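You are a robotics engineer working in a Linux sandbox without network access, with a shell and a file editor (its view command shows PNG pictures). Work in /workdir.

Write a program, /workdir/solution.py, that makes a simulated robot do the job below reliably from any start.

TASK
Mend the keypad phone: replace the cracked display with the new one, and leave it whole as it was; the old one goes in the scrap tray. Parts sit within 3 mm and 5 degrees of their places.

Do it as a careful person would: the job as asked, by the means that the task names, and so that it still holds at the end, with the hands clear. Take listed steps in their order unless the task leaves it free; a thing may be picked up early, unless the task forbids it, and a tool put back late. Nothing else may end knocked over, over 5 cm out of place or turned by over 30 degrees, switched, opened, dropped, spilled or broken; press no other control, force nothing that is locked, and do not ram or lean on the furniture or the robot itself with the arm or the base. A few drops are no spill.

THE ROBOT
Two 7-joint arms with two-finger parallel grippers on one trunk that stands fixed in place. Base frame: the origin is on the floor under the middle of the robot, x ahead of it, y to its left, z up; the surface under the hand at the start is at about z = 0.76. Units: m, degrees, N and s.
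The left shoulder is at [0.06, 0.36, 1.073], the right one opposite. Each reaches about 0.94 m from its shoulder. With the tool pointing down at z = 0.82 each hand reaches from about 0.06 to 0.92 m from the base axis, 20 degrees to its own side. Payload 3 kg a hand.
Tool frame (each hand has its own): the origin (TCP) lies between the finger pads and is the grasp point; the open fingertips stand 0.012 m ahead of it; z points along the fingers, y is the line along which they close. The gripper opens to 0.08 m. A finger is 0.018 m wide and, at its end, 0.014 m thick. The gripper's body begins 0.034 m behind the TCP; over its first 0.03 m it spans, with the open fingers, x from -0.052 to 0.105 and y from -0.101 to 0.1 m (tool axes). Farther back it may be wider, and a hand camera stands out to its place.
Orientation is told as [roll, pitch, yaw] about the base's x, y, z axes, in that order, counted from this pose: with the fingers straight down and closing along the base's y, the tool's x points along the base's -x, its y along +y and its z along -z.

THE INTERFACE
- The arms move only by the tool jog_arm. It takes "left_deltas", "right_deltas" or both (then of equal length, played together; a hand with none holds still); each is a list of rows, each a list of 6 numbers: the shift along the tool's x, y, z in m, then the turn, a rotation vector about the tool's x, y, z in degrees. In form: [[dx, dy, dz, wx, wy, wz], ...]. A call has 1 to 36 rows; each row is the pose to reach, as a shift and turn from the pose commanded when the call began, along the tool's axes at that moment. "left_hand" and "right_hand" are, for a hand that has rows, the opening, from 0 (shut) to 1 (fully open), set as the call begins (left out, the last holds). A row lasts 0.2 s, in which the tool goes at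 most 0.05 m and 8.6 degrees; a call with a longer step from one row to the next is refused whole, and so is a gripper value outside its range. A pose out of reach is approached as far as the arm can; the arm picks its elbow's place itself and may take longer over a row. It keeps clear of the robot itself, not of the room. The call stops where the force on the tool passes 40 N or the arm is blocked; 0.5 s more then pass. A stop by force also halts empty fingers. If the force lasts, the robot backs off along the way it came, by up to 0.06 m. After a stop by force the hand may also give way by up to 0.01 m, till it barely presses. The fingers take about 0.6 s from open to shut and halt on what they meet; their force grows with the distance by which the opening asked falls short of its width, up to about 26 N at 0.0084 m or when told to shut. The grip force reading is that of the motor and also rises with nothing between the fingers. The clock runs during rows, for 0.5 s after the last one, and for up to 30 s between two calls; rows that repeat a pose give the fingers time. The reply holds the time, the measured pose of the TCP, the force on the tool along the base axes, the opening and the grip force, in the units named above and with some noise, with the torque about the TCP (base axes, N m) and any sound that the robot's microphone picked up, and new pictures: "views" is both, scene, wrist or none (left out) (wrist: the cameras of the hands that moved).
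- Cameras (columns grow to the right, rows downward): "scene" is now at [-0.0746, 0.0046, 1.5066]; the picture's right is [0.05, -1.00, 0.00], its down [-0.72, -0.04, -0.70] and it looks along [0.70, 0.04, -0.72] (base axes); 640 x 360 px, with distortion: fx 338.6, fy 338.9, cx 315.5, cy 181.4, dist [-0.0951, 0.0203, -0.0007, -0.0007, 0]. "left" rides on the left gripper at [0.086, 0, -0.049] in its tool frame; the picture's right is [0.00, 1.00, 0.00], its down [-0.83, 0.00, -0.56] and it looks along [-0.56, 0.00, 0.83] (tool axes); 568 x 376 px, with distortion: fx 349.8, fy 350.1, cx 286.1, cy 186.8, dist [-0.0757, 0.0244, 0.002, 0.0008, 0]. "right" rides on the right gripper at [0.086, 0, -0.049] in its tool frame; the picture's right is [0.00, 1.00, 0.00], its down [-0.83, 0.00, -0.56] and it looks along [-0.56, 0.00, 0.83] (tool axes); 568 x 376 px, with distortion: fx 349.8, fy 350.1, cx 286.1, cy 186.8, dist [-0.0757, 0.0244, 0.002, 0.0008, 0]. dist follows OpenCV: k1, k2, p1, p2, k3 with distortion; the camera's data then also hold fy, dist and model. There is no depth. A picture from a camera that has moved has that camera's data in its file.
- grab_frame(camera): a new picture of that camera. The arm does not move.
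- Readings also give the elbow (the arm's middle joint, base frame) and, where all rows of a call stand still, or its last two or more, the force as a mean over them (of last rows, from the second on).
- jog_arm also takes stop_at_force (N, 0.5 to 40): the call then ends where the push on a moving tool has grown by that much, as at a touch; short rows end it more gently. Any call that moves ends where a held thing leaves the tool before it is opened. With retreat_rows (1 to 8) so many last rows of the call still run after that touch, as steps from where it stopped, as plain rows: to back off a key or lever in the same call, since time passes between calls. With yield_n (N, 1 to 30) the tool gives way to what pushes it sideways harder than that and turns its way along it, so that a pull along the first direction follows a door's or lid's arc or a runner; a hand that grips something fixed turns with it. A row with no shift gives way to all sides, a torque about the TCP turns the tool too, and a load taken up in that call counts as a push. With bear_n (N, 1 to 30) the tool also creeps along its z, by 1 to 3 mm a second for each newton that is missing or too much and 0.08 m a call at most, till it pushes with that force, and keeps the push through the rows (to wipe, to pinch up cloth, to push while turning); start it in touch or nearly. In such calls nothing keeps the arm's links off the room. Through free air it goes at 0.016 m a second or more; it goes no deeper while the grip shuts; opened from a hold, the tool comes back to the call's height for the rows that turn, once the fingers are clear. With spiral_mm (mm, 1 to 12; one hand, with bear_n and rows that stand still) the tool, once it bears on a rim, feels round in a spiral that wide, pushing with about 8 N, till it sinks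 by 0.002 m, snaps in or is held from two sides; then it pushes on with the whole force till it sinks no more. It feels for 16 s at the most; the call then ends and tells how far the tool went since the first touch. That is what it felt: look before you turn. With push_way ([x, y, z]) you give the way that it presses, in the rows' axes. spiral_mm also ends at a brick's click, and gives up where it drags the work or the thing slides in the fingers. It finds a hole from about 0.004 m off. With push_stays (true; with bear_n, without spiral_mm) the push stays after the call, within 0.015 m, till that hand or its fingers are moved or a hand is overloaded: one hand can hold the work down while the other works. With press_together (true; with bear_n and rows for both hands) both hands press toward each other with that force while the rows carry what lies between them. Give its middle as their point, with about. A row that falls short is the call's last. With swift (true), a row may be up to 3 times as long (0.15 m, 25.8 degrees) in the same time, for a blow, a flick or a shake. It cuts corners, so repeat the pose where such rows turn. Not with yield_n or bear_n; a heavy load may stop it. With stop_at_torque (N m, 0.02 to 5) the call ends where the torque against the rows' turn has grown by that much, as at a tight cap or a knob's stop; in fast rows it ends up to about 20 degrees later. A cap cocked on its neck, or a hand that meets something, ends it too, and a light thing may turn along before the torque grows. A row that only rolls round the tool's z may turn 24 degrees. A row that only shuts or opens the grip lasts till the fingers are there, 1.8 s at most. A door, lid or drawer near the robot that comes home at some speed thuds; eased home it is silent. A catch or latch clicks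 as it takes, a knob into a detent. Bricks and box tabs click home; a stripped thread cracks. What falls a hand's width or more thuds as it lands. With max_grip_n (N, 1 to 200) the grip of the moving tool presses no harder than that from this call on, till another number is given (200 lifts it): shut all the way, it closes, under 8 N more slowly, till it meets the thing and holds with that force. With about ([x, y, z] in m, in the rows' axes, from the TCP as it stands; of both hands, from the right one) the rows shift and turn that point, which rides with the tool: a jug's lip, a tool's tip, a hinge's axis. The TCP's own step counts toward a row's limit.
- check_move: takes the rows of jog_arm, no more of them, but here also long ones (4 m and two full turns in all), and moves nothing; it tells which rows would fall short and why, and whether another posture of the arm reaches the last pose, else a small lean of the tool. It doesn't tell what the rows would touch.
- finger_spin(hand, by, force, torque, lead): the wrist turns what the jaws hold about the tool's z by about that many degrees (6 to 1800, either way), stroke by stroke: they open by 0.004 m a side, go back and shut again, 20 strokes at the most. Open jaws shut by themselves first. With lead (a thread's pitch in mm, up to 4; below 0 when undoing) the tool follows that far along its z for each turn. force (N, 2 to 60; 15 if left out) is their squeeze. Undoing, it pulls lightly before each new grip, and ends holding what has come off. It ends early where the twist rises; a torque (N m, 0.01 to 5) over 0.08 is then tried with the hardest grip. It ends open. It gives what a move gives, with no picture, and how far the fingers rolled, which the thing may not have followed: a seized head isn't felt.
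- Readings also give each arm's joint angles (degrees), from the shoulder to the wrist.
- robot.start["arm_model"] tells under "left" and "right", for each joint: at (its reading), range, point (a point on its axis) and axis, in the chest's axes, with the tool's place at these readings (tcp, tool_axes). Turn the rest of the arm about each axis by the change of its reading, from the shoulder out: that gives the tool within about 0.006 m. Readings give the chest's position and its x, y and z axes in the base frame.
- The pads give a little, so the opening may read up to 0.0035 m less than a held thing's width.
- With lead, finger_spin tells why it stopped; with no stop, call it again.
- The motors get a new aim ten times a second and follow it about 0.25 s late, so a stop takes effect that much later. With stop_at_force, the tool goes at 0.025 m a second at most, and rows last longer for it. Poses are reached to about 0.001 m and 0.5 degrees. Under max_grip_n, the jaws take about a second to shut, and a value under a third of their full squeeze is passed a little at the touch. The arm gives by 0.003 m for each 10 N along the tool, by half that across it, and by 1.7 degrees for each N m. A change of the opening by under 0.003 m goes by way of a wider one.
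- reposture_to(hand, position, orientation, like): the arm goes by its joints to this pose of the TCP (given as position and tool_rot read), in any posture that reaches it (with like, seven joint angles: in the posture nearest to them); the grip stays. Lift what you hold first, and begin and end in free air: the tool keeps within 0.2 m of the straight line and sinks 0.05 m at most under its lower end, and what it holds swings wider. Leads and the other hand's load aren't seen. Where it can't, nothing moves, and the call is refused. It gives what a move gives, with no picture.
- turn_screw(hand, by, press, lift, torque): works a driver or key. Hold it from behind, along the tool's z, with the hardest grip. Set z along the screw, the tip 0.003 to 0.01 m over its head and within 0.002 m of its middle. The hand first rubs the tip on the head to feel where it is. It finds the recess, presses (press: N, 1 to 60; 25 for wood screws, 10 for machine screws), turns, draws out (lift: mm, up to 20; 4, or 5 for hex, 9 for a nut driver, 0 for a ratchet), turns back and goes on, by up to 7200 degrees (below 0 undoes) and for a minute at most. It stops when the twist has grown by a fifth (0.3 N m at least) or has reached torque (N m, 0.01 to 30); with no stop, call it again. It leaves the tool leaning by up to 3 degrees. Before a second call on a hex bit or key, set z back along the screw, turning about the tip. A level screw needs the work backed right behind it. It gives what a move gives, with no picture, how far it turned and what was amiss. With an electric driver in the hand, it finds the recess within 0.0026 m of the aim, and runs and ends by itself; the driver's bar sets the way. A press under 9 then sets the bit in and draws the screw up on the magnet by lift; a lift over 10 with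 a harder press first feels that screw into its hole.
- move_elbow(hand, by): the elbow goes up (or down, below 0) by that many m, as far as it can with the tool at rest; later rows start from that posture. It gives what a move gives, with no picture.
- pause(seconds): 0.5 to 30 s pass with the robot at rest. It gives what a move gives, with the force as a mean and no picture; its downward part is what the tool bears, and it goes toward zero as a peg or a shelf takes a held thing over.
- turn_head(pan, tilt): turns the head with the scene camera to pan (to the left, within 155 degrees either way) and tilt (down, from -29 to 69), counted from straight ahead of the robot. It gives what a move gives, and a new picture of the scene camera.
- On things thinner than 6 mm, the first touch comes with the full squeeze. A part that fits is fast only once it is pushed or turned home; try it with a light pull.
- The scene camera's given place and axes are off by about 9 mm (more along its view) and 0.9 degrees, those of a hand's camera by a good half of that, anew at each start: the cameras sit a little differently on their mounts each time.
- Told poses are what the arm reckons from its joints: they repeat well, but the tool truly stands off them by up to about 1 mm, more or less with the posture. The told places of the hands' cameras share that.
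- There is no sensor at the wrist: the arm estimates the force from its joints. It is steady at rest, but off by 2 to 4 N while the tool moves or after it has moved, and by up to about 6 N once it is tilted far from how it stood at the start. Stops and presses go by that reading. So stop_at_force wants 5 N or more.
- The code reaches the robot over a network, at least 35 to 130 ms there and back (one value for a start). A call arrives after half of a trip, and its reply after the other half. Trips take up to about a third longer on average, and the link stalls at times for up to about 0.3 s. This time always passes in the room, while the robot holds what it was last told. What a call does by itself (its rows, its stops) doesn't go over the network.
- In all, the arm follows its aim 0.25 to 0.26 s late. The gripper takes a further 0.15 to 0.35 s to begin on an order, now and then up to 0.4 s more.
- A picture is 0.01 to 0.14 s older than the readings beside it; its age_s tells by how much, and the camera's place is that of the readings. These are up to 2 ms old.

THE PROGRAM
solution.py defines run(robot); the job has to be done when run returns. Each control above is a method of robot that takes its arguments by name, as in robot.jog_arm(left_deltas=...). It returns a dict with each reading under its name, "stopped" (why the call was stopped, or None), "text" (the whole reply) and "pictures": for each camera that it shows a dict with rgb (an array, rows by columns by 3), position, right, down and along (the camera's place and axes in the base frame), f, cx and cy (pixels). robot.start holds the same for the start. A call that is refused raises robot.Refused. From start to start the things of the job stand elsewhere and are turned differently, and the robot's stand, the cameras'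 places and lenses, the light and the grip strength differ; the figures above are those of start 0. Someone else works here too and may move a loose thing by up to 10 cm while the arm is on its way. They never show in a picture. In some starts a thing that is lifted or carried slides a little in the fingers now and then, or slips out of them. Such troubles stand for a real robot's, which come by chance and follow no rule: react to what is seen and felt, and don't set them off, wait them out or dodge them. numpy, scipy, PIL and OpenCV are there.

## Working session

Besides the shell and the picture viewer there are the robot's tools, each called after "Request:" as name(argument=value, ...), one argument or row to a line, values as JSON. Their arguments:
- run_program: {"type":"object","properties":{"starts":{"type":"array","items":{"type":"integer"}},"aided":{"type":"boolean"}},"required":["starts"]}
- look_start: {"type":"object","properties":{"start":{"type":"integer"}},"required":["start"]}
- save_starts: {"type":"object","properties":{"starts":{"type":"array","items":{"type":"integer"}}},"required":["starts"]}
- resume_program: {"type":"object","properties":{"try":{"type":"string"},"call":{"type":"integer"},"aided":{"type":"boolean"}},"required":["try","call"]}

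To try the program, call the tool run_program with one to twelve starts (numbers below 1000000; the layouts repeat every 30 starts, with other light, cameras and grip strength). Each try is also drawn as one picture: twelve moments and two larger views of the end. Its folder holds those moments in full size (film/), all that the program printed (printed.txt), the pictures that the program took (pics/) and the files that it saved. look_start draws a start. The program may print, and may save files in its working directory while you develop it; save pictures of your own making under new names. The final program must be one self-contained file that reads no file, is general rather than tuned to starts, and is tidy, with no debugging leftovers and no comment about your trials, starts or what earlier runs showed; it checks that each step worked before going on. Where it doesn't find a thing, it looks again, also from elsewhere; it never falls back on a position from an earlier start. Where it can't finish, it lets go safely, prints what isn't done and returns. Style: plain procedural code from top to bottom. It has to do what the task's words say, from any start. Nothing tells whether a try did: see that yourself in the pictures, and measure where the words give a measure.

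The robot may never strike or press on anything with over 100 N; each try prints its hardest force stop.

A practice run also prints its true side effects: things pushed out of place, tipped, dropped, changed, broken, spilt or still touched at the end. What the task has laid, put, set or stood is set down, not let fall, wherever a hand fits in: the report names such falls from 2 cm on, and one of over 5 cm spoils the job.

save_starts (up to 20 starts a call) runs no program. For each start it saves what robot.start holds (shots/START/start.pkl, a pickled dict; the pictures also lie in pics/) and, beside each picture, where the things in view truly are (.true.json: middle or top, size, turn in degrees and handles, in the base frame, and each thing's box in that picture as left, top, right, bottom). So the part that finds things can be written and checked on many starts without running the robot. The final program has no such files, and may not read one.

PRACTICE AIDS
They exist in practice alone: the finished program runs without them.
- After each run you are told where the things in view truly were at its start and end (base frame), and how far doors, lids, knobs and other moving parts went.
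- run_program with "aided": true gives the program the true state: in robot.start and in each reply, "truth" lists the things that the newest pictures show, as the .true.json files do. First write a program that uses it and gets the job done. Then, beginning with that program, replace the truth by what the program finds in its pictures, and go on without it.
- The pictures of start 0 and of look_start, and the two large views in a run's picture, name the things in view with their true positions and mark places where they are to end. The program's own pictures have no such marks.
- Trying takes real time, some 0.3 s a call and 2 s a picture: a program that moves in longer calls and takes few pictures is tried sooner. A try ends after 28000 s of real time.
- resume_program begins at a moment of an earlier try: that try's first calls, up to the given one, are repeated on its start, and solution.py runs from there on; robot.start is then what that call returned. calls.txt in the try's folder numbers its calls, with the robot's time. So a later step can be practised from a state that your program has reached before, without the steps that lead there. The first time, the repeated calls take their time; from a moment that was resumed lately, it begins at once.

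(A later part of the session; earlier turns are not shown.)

Request:
run_program(
  starts=[204,205,206,207,208,209,210,211,212,213,214,215],
)

```text
start 204: the program ran to its end; ended at 395 s after 274 calls; force stops 0; side effects: none; picture: runs/025_start204/film.png
truly, at the start (base frame, m): new display middle [0.689, -0.051, 0.776], turned -87.0 degrees; steel bezel middle [0.712, 0.095, 0.794], turned -90.0 degrees; keypad middle [0.66, 0.095, 0.796], turned -90.0 degrees; phone chassis middle [0.69, 0.095, 0.786], turned -90.0 degrees; front shell middle [0.69, 0.095, 0.794], turned -90.0 degrees; torch bumper middle [0.751, 0.095, 0.795], turned -90.0 degrees; plain bumper middle [0.628, 0.095, 0.794], turned -90.0 degrees; cracked display middle [0.716, 0.095, 0.793], turned -90.0 degrees; scrap top [0.535, -0.046, 0.764], turned -105.0 degrees; charging plug middle [0.673, -0.28, 0.763], turned -90.0 degrees; display rest middle [0.689, -0.051, 0.766], turned -87.0 degrees; phone with a flat battery middle [0.8, -0.21, 0.764], turned 90.0 degrees; charging cable middle [0.641, -0.363, 0.763]; scrap tray middle [0.535, -0.046, 0.77], turned -105.0 degrees; leaflet middle [0.761, 0.45, 0.862], turned -89.0 degrees; spare battery middle [0.815, -0.14, 0.763], turned -90.0 degrees
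truly, at the end (base frame, m): new display middle [0.716, 0.094, 0.793], turned -90.0 degrees; steel bezel middle [0.712, 0.094, 0.794], turned -90.0 degrees; keypad middle [0.66, 0.094, 0.796], turned -90.0 degrees; front shell middle [0.69, 0.095, 0.794], turned -90.0 degrees; torch bumper middle [0.751, 0.095, 0.795], turned -90.0 degrees; plain bumper middle [0.628, 0.095, 0.794], turned -90.0 degrees; cracked display middle [0.534, -0.047, 0.766], turned -105.0 degrees; scrap top [0.535, -0.047, 0.764], turned -105.0 degrees; charging cable middle [0.641, -0.363, 0.763]; charging plug middle [0.673, -0.28, 0.763], turned -90.0 degrees; leaflet middle [0.761, 0.45, 0.862], turned -89.0 degrees; bench charger middle [0.74, -0.51, 0.777], turned -90.0 degrees; scrap tray middle [0.535, -0.047, 0.77], turned -105.0 degrees
done: plain bumper to its spot
done: torch bumper to its spot
done: front shell to its spot
done: keypad to its spot
done: bezel to its spot
done: cracked display to its tray
done: new display to its seat
done: bezel to its seat
done: keypad to its seat
done: front shell to its seat
done: torch bumper to its seat
done: plain bumper to its seat
The phone is mended and whole, and the cracked display is in the scrap tray.

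start 205: the program ran to its end; ended at 386 s after 268 calls; force stops 0; side effects: none; picture: runs/025_start205/film.png
truly, at the start (base frame, m): new display middle [0.714, 0.015, 0.776], turned -102.0 degrees; steel bezel middle [0.712, 0.145, 0.794], turned -90.0 degrees; keypad middle [0.66, 0.145, 0.796], turned -90.0 degrees; phone chassis middle [0.69, 0.145, 0.786], turned -90.0 degrees; front shell middle [0.69, 0.145, 0.794], turned -90.0 degrees; torch bumper middle [0.751, 0.145, 0.795], turned -90.0 degrees; plain bumper middle [0.628, 0.145, 0.794], turned -90.0 degrees; cracked display middle [0.716, 0.145, 0.793], turned -90.0 degrees; scrap top [0.553, -0.002, 0.764], turned -83.0 degrees; charging plug middle [0.673, -0.23, 0.763], turned -90.0 degrees; charging cable middle [0.641, -0.313, 0.763]; scrap tray middle [0.553, -0.002, 0.77], turned -83.0 degrees; phone with a flat battery middle [0.8, -0.16, 0.764], turned 90.0 degrees; display rest middle [0.714, 0.015, 0.766], turned -102.0 degrees; spare battery middle [0.815, -0.09, 0.763], turned -90.0 degrees; leaflet middle [0.763, 0.466, 0.862], turned -90.0 degrees
truly, at the end (base frame, m): new display middle [0.715, 0.144, 0.793], turned -90.0 degrees; steel bezel middle [0.712, 0.144, 0.794], turned -90.0 degrees; keypad middle [0.66, 0.145, 0.796], turned -90.0 degrees; front shell middle [0.69, 0.145, 0.794], turned -90.0 degrees; torch bumper middle [0.751, 0.145, 0.795], turned -90.0 degrees; plain bumper middle [0.628, 0.145, 0.794], turned -90.0 degrees; cracked display middle [0.555, -0.002, 0.766], turned -83.0 degrees; scrap top [0.553, -0.002, 0.764], turned -83.0 degrees; charging cable middle [0.641, -0.313, 0.763]; leaflet middle [0.763, 0.466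, 0.862], turned -90.0 degrees; charging plug middle [0.673, -0.23, 0.763], turned -90.0 degrees; bench charger middle [0.74, -0.46, 0.777], turned -90.0 degrees
done: plain bumper to its spot
done: torch bumper to its spot
done: front shell to its spot
done: keypad to its spot
done: bezel to its spot
done: cracked display to its tray
done: new display to its seat
done: bezel to its seat
done: keypad to its seat
done: front shell to its seat
done: torch bumper to its seat
done: plain bumper to its seat
The phone is mended and whole, and the cracked display is in the scrap tray.

start 206: the program ran to its end; ended at 388 s after 260 calls; force stops 0; side effects: none; picture: runs/025_start206/film.png
truly, at the start (base frame, m): new display middle [0.737, 0.014, 0.776], turned -73.0 degrees; steel bezel middle [0.812, 0.145, 0.794], turned -90.0 degrees; keypad middle [0.76, 0.145, 0.796], turned -90.0 degrees; phone chassis middle [0.79, 0.145, 0.786], turned -90.0 degrees; front shell middle [0.79, 0.145, 0.794], turned -90.0 degrees; torch bumper middle [0.851, 0.145, 0.795], turned -90.0 degrees; plain bumper middle [0.728, 0.145, 0.794], turned -90.0 degrees; cracked display middle [0.816, 0.145, 0.793], turned -90.0 degrees; scrap top [0.685, -0.141, 0.764], turned -93.0 degrees; scrap tray middle [0.685, -0.141, 0.77], turned -93.0 degrees; charging cable middle [0.741, -0.313, 0.763]; charging plug middle [0.773, -0.23, 0.763], turned -90.0 degrees; display rest middle [0.737, 0.014, 0.766], turned -73.0 degrees
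truly, at the end (base frame, m): new display middle [0.815, 0.145, 0.793], turned -90.0 degrees; steel bezel middle [0.811, 0.145, 0.794], turned -90.0 degrees; keypad middle [0.76, 0.145, 0.796], turned -90.0 degrees; front shell middle [0.79, 0.145, 0.794], turned -90.0 degrees; torch bumper middle [0.851, 0.145, 0.795], turned -90.0 degrees; plain bumper middle [0.728, 0.145, 0.794], turned -89.0 degrees; cracked display middle [0.687, -0.141, 0.766], turned -93.0 degrees; scrap top [0.685, -0.141, 0.764], turned -93.0 degrees; charging cable middle [0.741, -0.313, 0.763]; scrap tray middle [0.685, -0.141, 0.77], turned -93.0 degrees; charging plug middle [0.773, -0.23, 0.763], turned -90.0 degrees
done: plain bumper to its spot
done: torch bumper to its spot
done: front shell to its spot
done: keypad to its spot
done: bezel to its spot
done: cracked display to its tray
done: new display to its seat
done: bezel to its seat
done: keypad to its seat
done: front shell to its seat
done: torch bumper to its seat
done: plain bumper to its seat
The phone is mended and whole, and the cracked display is in the scrap tray.

start 207: the program ran to its end; ended at 420 s after 278 calls; force stops 0; side effects: none; picture: runs/025_start207/film.png
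truly, at the start (base frame, m): new display middle [0.653, 0.016, 0.776], turned -63.0 degrees; steel bezel middle [0.762, 0.145, 0.794], turned -90.0 degrees; keypad middle [0.71, 0.145, 0.796], turned -90.0 degrees; phone chassis middle [0.74, 0.145, 0.786], turned -90.0 degrees; front shell middle [0.74, 0.145, 0.794], turned -90.0 degrees; torch bumper middle [0.801, 0.145, 0.795], turned -90.0 degrees; plain bumper middle [0.678, 0.145, 0.794], turned -90.0 degrees; cracked display middle [0.766, 0.145, 0.793], turned -90.0 degrees; scrap top [0.602, -0.131, 0.764], turned -91.0 degrees; scrap tray middle [0.602, -0.131, 0.77], turned -91.0 degrees; charging plug middle [0.723, -0.23, 0.763], turned -90.0 degrees; charging cable middle [0.691, -0.313, 0.763]; display rest middle [0.653, 0.016, 0.766], turned -63.0 degrees; leaflet middle [0.785, 0.459, 0.862], turned -99.0 degrees; phone with a flat battery middle [0.85, -0.16, 0.764], turned 90.0 degrees; spare battery middle [0.865, -0.09, 0.763], turned -90.0 degrees
truly, at the end (base frame, m): new display middle [0.766, 0.145, 0.793], turned -90.0 degrees; keypad middle [0.71, 0.145, 0.796], turned -90.0 degrees; front shell middle [0.74, 0.145, 0.794], turned -90.0 degrees; torch bumper middle [0.801, 0.145, 0.795], turned -90.0 degrees; plain bumper middle [0.678, 0.145, 0.794], turned -90.0 degrees; cracked display middle [0.604, -0.131, 0.766], turned -90.0 degrees; scrap top [0.602, -0.131, 0.764], turned -91.0 degrees; charging cable middle [0.691, -0.313, 0.763]; leaflet middle [0.785, 0.459, 0.862], turned -99.0 degrees; scrap tray middle [0.602, -0.131, 0.77], turned -91.0 degrees; charging plug middle [0.723, -0.23, 0.763], turned -90.0 degrees; bench charger middle [0.79, -0.46, 0.777], turned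 -90.0 degrees
plain bumper: it slipped out of the fingers
done: plain bumper to its spot
done: torch bumper to its spot
done: front shell to its spot
done: keypad to its spot
done: bezel to its spot
done: cracked display to its tray
done: new display to its seat
done: bezel to its seat
done: keypad to its seat
done: front shell to its seat
done: torch bumper to its seat
done: plain bumper to its seat
The phone is mended and whole, and the cracked display is in the scrap tray.

start 208: the program ran to its end; ended at 498 s after 330 calls; force stops 0; side effects: none; picture: runs/025_start208/film.png
truly, at the start (base frame, m): new display middle [0.734, 0.065, 0.776], turned -81.0 degrees; steel bezel middle [0.812, 0.195, 0.794], turned -90.0 degrees; keypad middle [0.76, 0.195, 0.796], turned -90.0 degrees; phone chassis middle [0.79, 0.195, 0.786], turned -90.0 degrees; front shell middle [0.79, 0.195, 0.794], turned -90.0 degrees; torch bumper middle [0.851, 0.195, 0.795], turned -90.0 degrees; plain bumper middle [0.728, 0.195, 0.794], turned -90.0 degrees; cracked display middle [0.816, 0.195, 0.793], turned -90.0 degrees; scrap top [0.743, -0.055, 0.764], turned -78.0 degrees; charging cable middle [0.741, -0.263, 0.763]; charging plug middle [0.773, -0.18, 0.763], turned -90.0 degrees; scrap tray middle [0.743, -0.055, 0.77], turned -78.0 degrees; display rest middle [0.734, 0.065, 0.766], turned -81.0 degrees; phone with a flat battery middle [0.9, -0.11, 0.764], turned 90.0 degrees; bench charger middle [0.84, -0.41, 0.777], turned -90.0 degrees
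truly, at the end (base frame, m): new display middle [0.816, 0.194, 0.793], turned -90.0 degrees; steel bezel middle [0.812, 0.194, 0.794], turned -90.0 degrees; keypad middle [0.76, 0.195, 0.796], turned -90.0 degrees; front shell middle [0.79, 0.195, 0.794], turned -90.0 degrees; torch bumper middle [0.851, 0.195, 0.795], turned -90.0 degrees; plain bumper middle [0.728, 0.195, 0.794], turned -90.0 degrees; cracked display middle [0.746, -0.057, 0.766], turned -79.0 degrees; scrap top [0.744, -0.057, 0.764], turned -79.0 degrees; charging cable middle [0.741, -0.263, 0.763]
done: plain bumper to its spot
done: torch bumper to its spot
done: front shell to its spot
done: keypad to its spot
done: bezel to its spot
cracked display: it slipped out of the fingers
cracked display: the fingers got no hold of it
cracked display: it slipped out of the fingers
done: cracked display to its tray
done: new display to its seat
done: bezel to its seat
done: keypad to its seat
done: front shell to its seat
done: torch bumper to its seat
done: plain bumper to its seat
The phone is mended and whole, and the cracked display is in the scrap tray.

start 209: the program ran to its end; ended at 448 s after 292 calls; force stops 0; side effects: none; picture: runs/025_start209/film.png
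truly, at the start (base frame, m): new display middle [0.722, -0.041, 0.776], turned -77.0 degrees; steel bezel middle [0.812, 0.095, 0.794], turned -90.0 degrees; keypad middle [0.76, 0.095, 0.796], turned -90.0 degrees; phone chassis middle [0.79, 0.095, 0.786], turned -90.0 degrees; front shell middle [0.79, 0.095, 0.794], turned -90.0 degrees; torch bumper middle [0.851, 0.095, 0.795], turned -90.0 degrees; plain bumper middle [0.728, 0.095, 0.794], turned -90.0 degrees; cracked display middle [0.816, 0.095, 0.793], turned -90.0 degrees; scrap top [0.664, -0.184, 0.764], turned -96.0 degrees; scrap tray middle [0.664, -0.184, 0.77], turned -96.0 degrees; display rest middle [0.722, -0.041, 0.766], turned -77.0 degrees; charging plug middle [0.773, -0.28, 0.763], turned -90.0 degrees; charging cable middle [0.741, -0.363, 0.763]; leaflet middle [0.843, 0.406, 0.862], turned -98.0 degrees
truly, at the end (base frame, m): new display middle [0.816, 0.095, 0.793], turned -90.0 degrees; steel bezel middle [0.812, 0.095, 0.794], turned -90.0 degrees; keypad middle [0.76, 0.095, 0.796], turned -90.0 degrees; front shell middle [0.79, 0.095, 0.794], turned -90.0 degrees; torch bumper middle [0.851, 0.095, 0.795], turned -90.0 degrees; plain bumper middle [0.728, 0.095, 0.794], turned -90.0 degrees; cracked display middle [0.666, -0.184, 0.766], turned -96.0 degrees; scrap top [0.664, -0.184, 0.764], turned -96.0 degrees; charging cable middle [0.741, -0.363, 0.763]; scrap tray middle [0.664, -0.184, 0.77], turned -96.0 degrees; charging plug middle [0.773, -0.28, 0.763], turned -90.0 degrees; leaflet middle [0.843, 0.406, 0.862], turned -98.0 degrees
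done: plain bumper to its spot
done: torch bumper to its spot
done: front shell to its spot
done: keypad to its spot
done: bezel to its spot
done: cracked display to its tray
new display: it slipped out of the fingers
done: new display to its bench
done: new display to its seat
bezel: it slipped out of the fingers
done: bezel to its bench
done: bezel to its seat
done: keypad to its seat
done: front shell to its seat
done: torch bumper to its seat
done: plain bumper to its seat
The phone is mended and whole, and the cracked display is in the scrap tray.

start 210: the program ran to its end; ended at 411 s after 280 calls; force stops 0; side effects: none; picture: runs/025_start210/film.png
truly, at the start (base frame, m): new display middle [0.592, 0.028, 0.776], turned -123.0 degrees; steel bezel middle [0.712, 0.145, 0.794], turned -90.0 degrees; keypad middle [0.66, 0.145, 0.796], turned -90.0 degrees; phone chassis middle [0.69, 0.145, 0.786], turned -90.0 degrees; front shell middle [0.69, 0.145, 0.794], turned -90.0 degrees; torch bumper middle [0.751, 0.145, 0.795], turned -90.0 degrees; plain bumper middle [0.628, 0.145, 0.794], turned -90.0 degrees; cracked display middle [0.716, 0.145, 0.793], turned -90.0 degrees; scrap top [0.578, -0.143, 0.764], turned -77.0 degrees; scrap tray middle [0.578, -0.143, 0.77], turned -77.0 degrees; charging plug middle [0.673, -0.23, 0.763], turned -90.0 degrees; display rest middle [0.592, 0.028, 0.766], turned -123.0 degrees; charging cable middle [0.641, -0.313, 0.763]; leaflet middle [0.74, 0.555, 0.862], turned -79.0 degrees; phone with a flat battery middle [0.8, -0.16, 0.764], turned 90.0 degrees
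truly, at the end (base frame, m): new display middle [0.716, 0.145, 0.793], turned -90.0 degrees; steel bezel middle [0.712, 0.144, 0.794], turned -90.0 degrees; keypad middle [0.66, 0.145, 0.796], turned -90.0 degrees; front shell middle [0.69, 0.145, 0.794], turned -90.0 degrees; torch bumper middle [0.751, 0.145, 0.795], turned -91.0 degrees; plain bumper middle [0.628, 0.145, 0.794], turned -90.0 degrees; cracked display middle [0.58, -0.142, 0.766], turned -77.0 degrees; scrap top [0.578, -0.143, 0.764], turned -77.0 degrees; charging cable middle [0.641, -0.313, 0.763]; leaflet middle [0.74, 0.555, 0.862], turned -79.0 degrees; charging plug middle [0.673, -0.23, 0.763], turned -90.0 degrees; bench charger middle [0.74, -0.46, 0.777], turned -90.0 degrees; scrap tray middle [0.578, -0.143, 0.77], turned -77.0 degrees
done: plain bumper to its spot
done: torch bumper to its spot
done: front shell to its spot
done: keypad to its spot
done: bezel to its spot
done: cracked display to its tray
done: new display to its seat
done: bezel to its seat
done: keypad to its seat
done: front shell to its seat
torch bumper: it slipped out of the fingers
done: torch bumper to its bench
done: torch bumper to its seat
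done: plain bumper to its seat
The phone is mended and whole, and the cracked display is in the scrap tray.

start 211: the program ran to its end; ended at 456 s after 308 calls; force stops 0; side effects: none; picture: runs/025_start211/film.png
truly, at the start (base frame, m): new display middle [0.71, -0.017, 0.776], turned -76.0 degrees; steel bezel middle [0.812, 0.095, 0.794], turned -90.0 degrees; keypad middle [0.76, 0.095, 0.796], turned -90.0 degrees; phone chassis middle [0.79, 0.095, 0.786], turned -90.0 degrees; front shell middle [0.79, 0.095, 0.794], turned -90.0 degrees; torch bumper middle [0.851, 0.095, 0.795], turned -90.0 degrees; plain bumper middle [0.728, 0.095, 0.794], turned -90.0 degrees; cracked display middle [0.816, 0.095, 0.793], turned -90.0 degrees; scrap top [0.727, -0.184, 0.764], turned -81.0 degrees; scrap tray middle [0.727, -0.184, 0.77], turned -81.0 degrees; display rest middle [0.71, -0.017, 0.766], turned -76.0 degrees; charging plug middle [0.773, -0.28, 0.763], turned -90.0 degrees; charging cable middle [0.741, -0.363, 0.763]; phone with a flat battery middle [0.9, -0.21, 0.764], turned 90.0 degrees; leaflet middle [0.831, 0.402, 0.862], turned -85.0 degrees; spare battery middle [0.915, -0.14, 0.763], turned -90.0 degrees
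truly, at the end (base frame, m): new display middle [0.816, 0.095, 0.793], turned -90.0 degrees; steel bezel middle [0.811, 0.095, 0.794], turned -90.0 degrees; keypad middle [0.76, 0.095, 0.796], turned -90.0 degrees; front shell middle [0.79, 0.095, 0.794], turned -90.0 degrees; torch bumper middle [0.851, 0.095, 0.795], turned -90.0 degrees; plain bumper middle [0.728, 0.095, 0.794], turned -89.0 degrees; cracked display middle [0.728, -0.184, 0.766], turned -81.0 degrees; scrap top [0.727, -0.184, 0.764], turned -81.0 degrees; charging cable middle [0.741, -0.363, 0.763]; leaflet middle [0.831, 0.402, 0.862], turned -85.0 degrees; charging plug middle [0.773, -0.28, 0.763], turned -90.0 degrees; scrap tray middle [0.727, -0.184, 0.77], turned -81.0 degrees
done: plain bumper to its spot
done: torch bumper to its spot
done: front shell to its spot
done: keypad to its spot
done: bezel to its spot
done: cracked display to its tray
done: new display to its seat
done: bezel to its seat
done: keypad to its seat
done: front shell to its seat
done: torch bumper to its seat
plain bumper: it slipped out of the fingers
done: plain bumper to its bench
done: plain bumper to its seat
The phone is mended and whole, and the cracked display is in the scrap tray.

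start 212: the program ran to its end; ended at 391 s after 262 calls; force stops 0; side effects: none; picture: runs/025_start212/film.png
truly, at the start (base frame, m): new display middle [0.664, 0.05, 0.776], turned -73.0 degrees; steel bezel middle [0.762, 0.145, 0.794], turned -90.0 degrees; keypad middle [0.71, 0.145, 0.796], turned -90.0 degrees; phone chassis middle [0.74, 0.145, 0.786], turned -90.0 degrees; front shell middle [0.74, 0.145, 0.794], turned -90.0 degrees; torch bumper middle [0.801, 0.145, 0.795], turned -90.0 degrees; plain bumper middle [0.678, 0.145, 0.794], turned -90.0 degrees; cracked display middle [0.766, 0.145, 0.793], turned -90.0 degrees; scrap top [0.626, -0.134, 0.764], turned -86.0 degrees; scrap tray middle [0.626, -0.134, 0.77], turned -86.0 degrees; charging plug middle [0.723, -0.23, 0.763], turned -90.0 degrees; charging cable middle [0.691, -0.313, 0.763]; phone with a flat battery middle [0.85, -0.16, 0.764], turned 90.0 degrees; leaflet middle [0.783, 0.556, 0.862], turned -86.0 degrees; display rest middle [0.664, 0.05, 0.766], turned -73.0 degrees; bench charger middle [0.79, -0.46, 0.777], turned -90.0 degrees
truly, at the end (base frame, m): new display middle [0.766, 0.145, 0.793], turned -90.0 degrees; steel bezel middle [0.762, 0.145, 0.794], turned -90.0 degrees; keypad middle [0.71, 0.145, 0.796], turned -90.0 degrees; front shell middle [0.74, 0.145, 0.794], turned -90.0 degrees; torch bumper middle [0.801, 0.145, 0.795], turned -90.0 degrees; plain bumper middle [0.678, 0.145, 0.794], turned -90.0 degrees; cracked display middle [0.628, -0.133, 0.766], turned -86.0 degrees; scrap top [0.626, -0.134, 0.764], turned -86.0 degrees; charging cable middle [0.691, -0.313, 0.763]; scrap tray middle [0.626, -0.134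, 0.77], turned -86.0 degrees; leaflet middle [0.783, 0.556, 0.862], turned -86.0 degrees; charging plug middle [0.723, -0.23, 0.763], turned -90.0 degrees; bench charger middle [0.79, -0.46, 0.777], turned -90.0 degrees
done: plain bumper to its spot
done: torch bumper to its spot
done: front shell to its spot
done: keypad to its spot
done: bezel to its spot
done: cracked display to its tray
done: new display to its seat
done: bezel to its seat
done: keypad to its seat
done: front shell to its seat
done: torch bumper to its seat
done: plain bumper to its seat
The phone is mended and whole, and the cracked display is in the scrap tray.

start 213: the program ran to its end; ended at 415 s after 272 calls; force stops 0; side effects: none; picture: runs/025_start213/film.png
truly, at the start (base frame, m): new display middle [0.758, -0.023, 0.776], turned -70.0 degrees; steel bezel middle [0.762, 0.095, 0.794], turned -90.0 degrees; keypad middle [0.71, 0.095, 0.796], turned -90.0 degrees; phone chassis middle [0.74, 0.095, 0.786], turned -90.0 degrees; front shell middle [0.74, 0.095, 0.794], turned -90.0 degrees; torch bumper middle [0.801, 0.095, 0.795], turned -90.0 degrees; plain bumper middle [0.678, 0.095, 0.794], turned -90.0 degrees; cracked display middle [0.766, 0.095, 0.793], turned -90.0 degrees; scrap top [0.61, -0.044, 0.764], turned -92.0 degrees; charging plug middle [0.723, -0.28, 0.763], turned -90.0 degrees; charging cable middle [0.691, -0.363, 0.763]; phone with a flat battery middle [0.85, -0.21, 0.764], turned 90.0 degrees; scrap tray middle [0.61, -0.044, 0.77], turned -92.0 degrees; leaflet middle [0.799, 0.399, 0.862], turned -97.0 degrees; spare battery middle [0.865, -0.14, 0.763], turned -90.0 degrees; display rest middle [0.758, -0.023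, 0.766], turned -70.0 degrees
truly, at the end (base frame, m): new display middle [0.766, 0.095, 0.793], turned -90.0 degrees; steel bezel middle [0.762, 0.094, 0.794], turned -90.0 degrees; keypad middle [0.71, 0.095, 0.796], turned -91.0 degrees; front shell middle [0.74, 0.095, 0.794], turned -90.0 degrees; torch bumper middle [0.801, 0.095, 0.795], turned -90.0 degrees; plain bumper middle [0.678, 0.095, 0.794], turned -89.0 degrees; cracked display middle [0.611, -0.044, 0.766], turned -92.0 degrees; scrap top [0.61, -0.044, 0.764], turned -92.0 degrees; charging cable middle [0.691, -0.363, 0.763]; leaflet middle [0.799, 0.399, 0.862], turned -97.0 degrees; charging plug middle [0.723, -0.28, 0.763], turned -90.0 degrees; bench charger middle [0.79, -0.51, 0.777], turned -90.0 degrees
done: plain bumper to its spot
torch bumper: it slipped out of the fingers
done: torch bumper to its spot
done: front shell to its spot
done: keypad to its spot
done: bezel to its spot
done: cracked display to its tray
done: new display to its seat
done: bezel to its seat
done: keypad to its seat
done: front shell to its seat
done: torch bumper to its seat
done: plain bumper to its seat
The phone is mended and whole, and the cracked display is in the scrap tray.

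start 214: the program ran to its end; ended at 554 s after 375 calls; force stops 0; side effects: none; picture: runs/025_start214/film.png
truly, at the start (base frame, m): new display middle [0.724, 0.112, 0.776], turned -88.0 degrees; steel bezel middle [0.812, 0.195, 0.794], turned -90.0 degrees; keypad middle [0.76, 0.195, 0.796], turned -90.0 degrees; phone chassis middle [0.79, 0.195, 0.786], turned -90.0 degrees; front shell middle [0.79, 0.195, 0.794], turned -90.0 degrees; torch bumper middle [0.851, 0.195, 0.795], turned -90.0 degrees; plain bumper middle [0.728, 0.195, 0.794], turned -90.0 degrees; cracked display middle [0.816, 0.195, 0.793], turned -90.0 degrees; scrap top [0.713, -0.074, 0.764], turned -93.0 degrees; scrap tray middle [0.713, -0.074, 0.77], turned -93.0 degrees; charging plug middle [0.773, -0.18, 0.763], turned -90.0 degrees; charging cable middle [0.741, -0.263, 0.763]; leaflet middle [0.832, 0.509, 0.862], turned -76.0 degrees; display rest middle [0.724, 0.112, 0.766], turned -88.0 degrees
truly, at the end (base frame, m): new display middle [0.816, 0.195, 0.793], turned -90.0 degrees; steel bezel middle [0.812, 0.195, 0.794], turned -90.0 degrees; keypad middle [0.76, 0.195, 0.796], turned -90.0 degrees; front shell middle [0.79, 0.195, 0.794], turned -90.0 degrees; torch bumper middle [0.851, 0.195, 0.795], turned -90.0 degrees; plain bumper middle [0.728, 0.195, 0.794], turned -90.0 degrees; cracked display middle [0.714, -0.074, 0.766], turned -93.0 degrees; scrap top [0.713, -0.074, 0.764], turned -93.0 degrees; charging cable middle [0.741, -0.263, 0.763]; leaflet middle [0.832, 0.509, 0.862], turned -76.0 degrees
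done: plain bumper to its spot
done: torch bumper to its spot
done: front shell to its spot
done: keypad to its spot
done: bezel to its spot
done: cracked display to its tray
done: new display to its seat
bezel: it slipped out of the fingers
done: bezel to its bench
bezel: it slipped out of the fingers
done: bezel to its bench
new display: it has left its seat
done: new display to its bench
done: new display to its seat
done: bezel to its seat
done: keypad to its seat
done: front shell to its seat
done: torch bumper to its seat
done: plain bumper to its seat
The phone is mended and whole, and the cracked display is in the scrap tray.

start 215: the program ran to its end; ended at 545 s after 364 calls; force stops 0; side effects: none; picture: runs/025_start215/film.png
truly, at the start (base frame, m): new display middle [0.658, -0.004, 0.776], turned -128.0 degrees; steel bezel middle [0.762, 0.095, 0.794], turned -90.0 degrees; keypad middle [0.71, 0.095, 0.796], turned -90.0 degrees; phone chassis middle [0.74, 0.095, 0.786], turned -90.0 degrees; front shell middle [0.74, 0.095, 0.794], turned -90.0 degrees; torch bumper middle [0.801, 0.095, 0.795], turned -90.0 degrees; plain bumper middle [0.678, 0.095, 0.794], turned -90.0 degrees; cracked display middle [0.766, 0.095, 0.793], turned -90.0 degrees; scrap top [0.599, -0.141, 0.764], turned -79.0 degrees; charging plug middle [0.723, -0.28, 0.763], turned -90.0 degrees; scrap tray middle [0.599, -0.141, 0.77], turned -79.0 degrees; charging cable middle [0.691, -0.363, 0.763]; phone with a flat battery middle [0.85, -0.21, 0.764], turned 90.0 degrees; leaflet middle [0.787, 0.505, 0.862], turned -90.0 degrees; display rest middle [0.658, -0.004, 0.766], turned -128.0 degrees; spare battery middle [0.865, -0.14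, 0.763], turned -90.0 degrees
truly, at the end (base frame, m): new display middle [0.766, 0.095, 0.793], turned -90.0 degrees; steel bezel middle [0.761, 0.095, 0.794], turned -90.0 degrees; keypad middle [0.709, 0.095, 0.796], turned -90.0 degrees; front shell middle [0.74, 0.095, 0.794], turned -90.0 degrees; torch bumper middle [0.801, 0.095, 0.795], turned -90.0 degrees; plain bumper middle [0.678, 0.095, 0.794], turned -90.0 degrees; cracked display middle [0.601, -0.142, 0.766], turned -79.0 degrees; scrap top [0.599, -0.141, 0.764], turned -79.0 degrees; charging cable middle [0.691, -0.363, 0.763]; scrap tray middle [0.599, -0.141, 0.77], turned -79.0 degrees; charging plug middle [0.723, -0.28, 0.763], turned -90.0 degrees; leaflet middle [0.787, 0.505, 0.862], turned -90.0 degrees; bench charger middle [0.79, -0.51, 0.777], turned -90.0 degrees
done: plain bumper to its spot
done: torch bumper to its spot
done: front shell to its spot
done: keypad to its spot
done: bezel to its spot
cracked display: it slipped out of the fingers
done: cracked display to its tray
new display: it slipped out of the fingers
new display: the fingers got no hold of it
new display: the fingers got no hold of it
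done: new display to its bench
new display: the fingers got no hold of it
done: new display to its bench
done: new display to its seat
done: bezel to its seat
done: keypad to its seat
done: front shell to its seat
done: torch bumper to its seat
done: plain bumper to its seat
The phone is mended and whole, and the cracked display is in the scrap tray.
```

```bash
cd /workdir; python3 - <<'E'
import cv2,glob,numpy as np
ims=[]
for d in sorted(glob.glob('runs/025_*')):
    f=sorted(glob.glob(d+'/pics/*_left.png'),key=lambda p:int(p.split('/')[-1].split('_')[0]))[-2]
    im=cv2.imread(f)[::-1,::-1,:][:,94:474].copy(); cv2.putText(im,d[-3:],(5,370),0,.7,(255,255,255),2); ims.append(im)
cv2.imwrite('m1.png',np.vstack([np.hstack(ims[k:k+4]) for k in (0,4,8)]))
E
cmp solution.py runs/025_start207/solution.py && echo "solution.py is the tried file"
```

```text
solution.py is the tried file
```

View /workdir/m1.png

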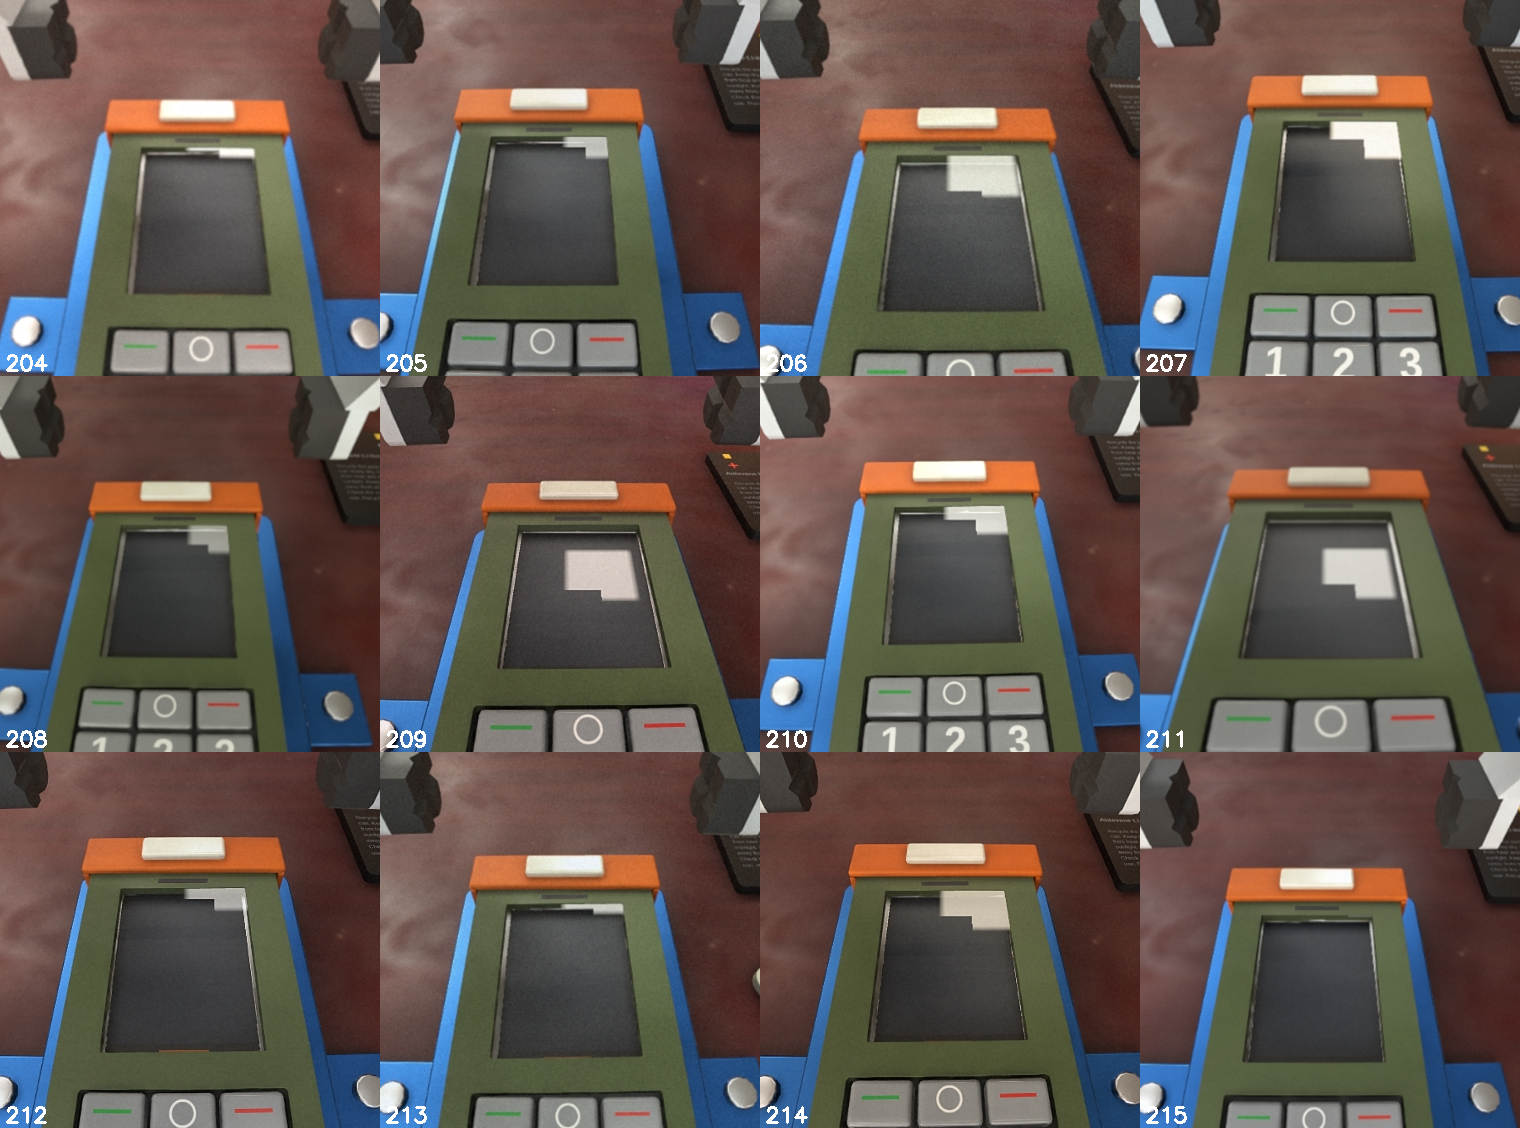

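View /workdir/runs/025_start207/film.png

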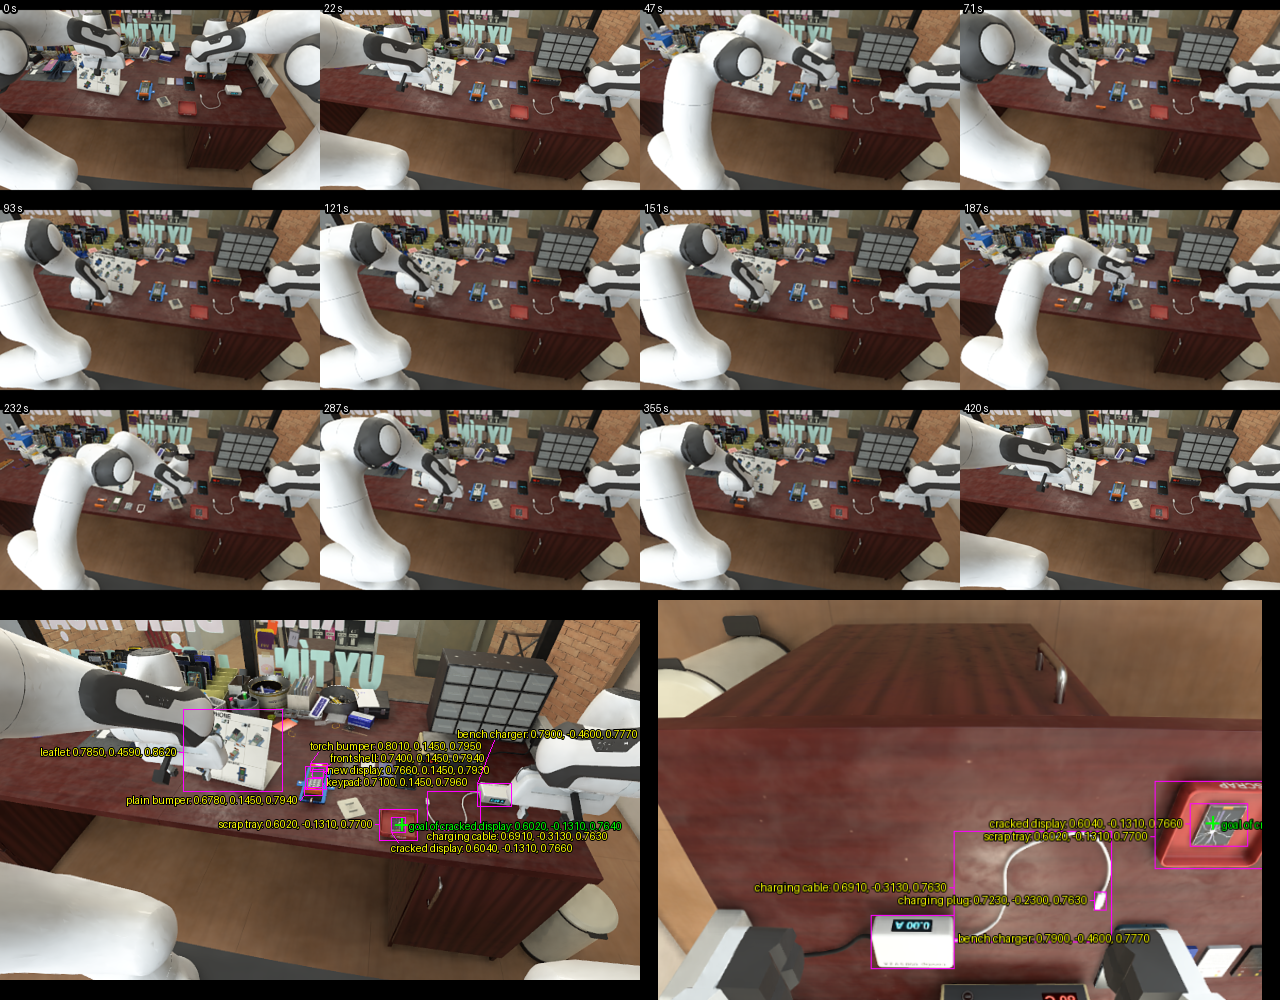

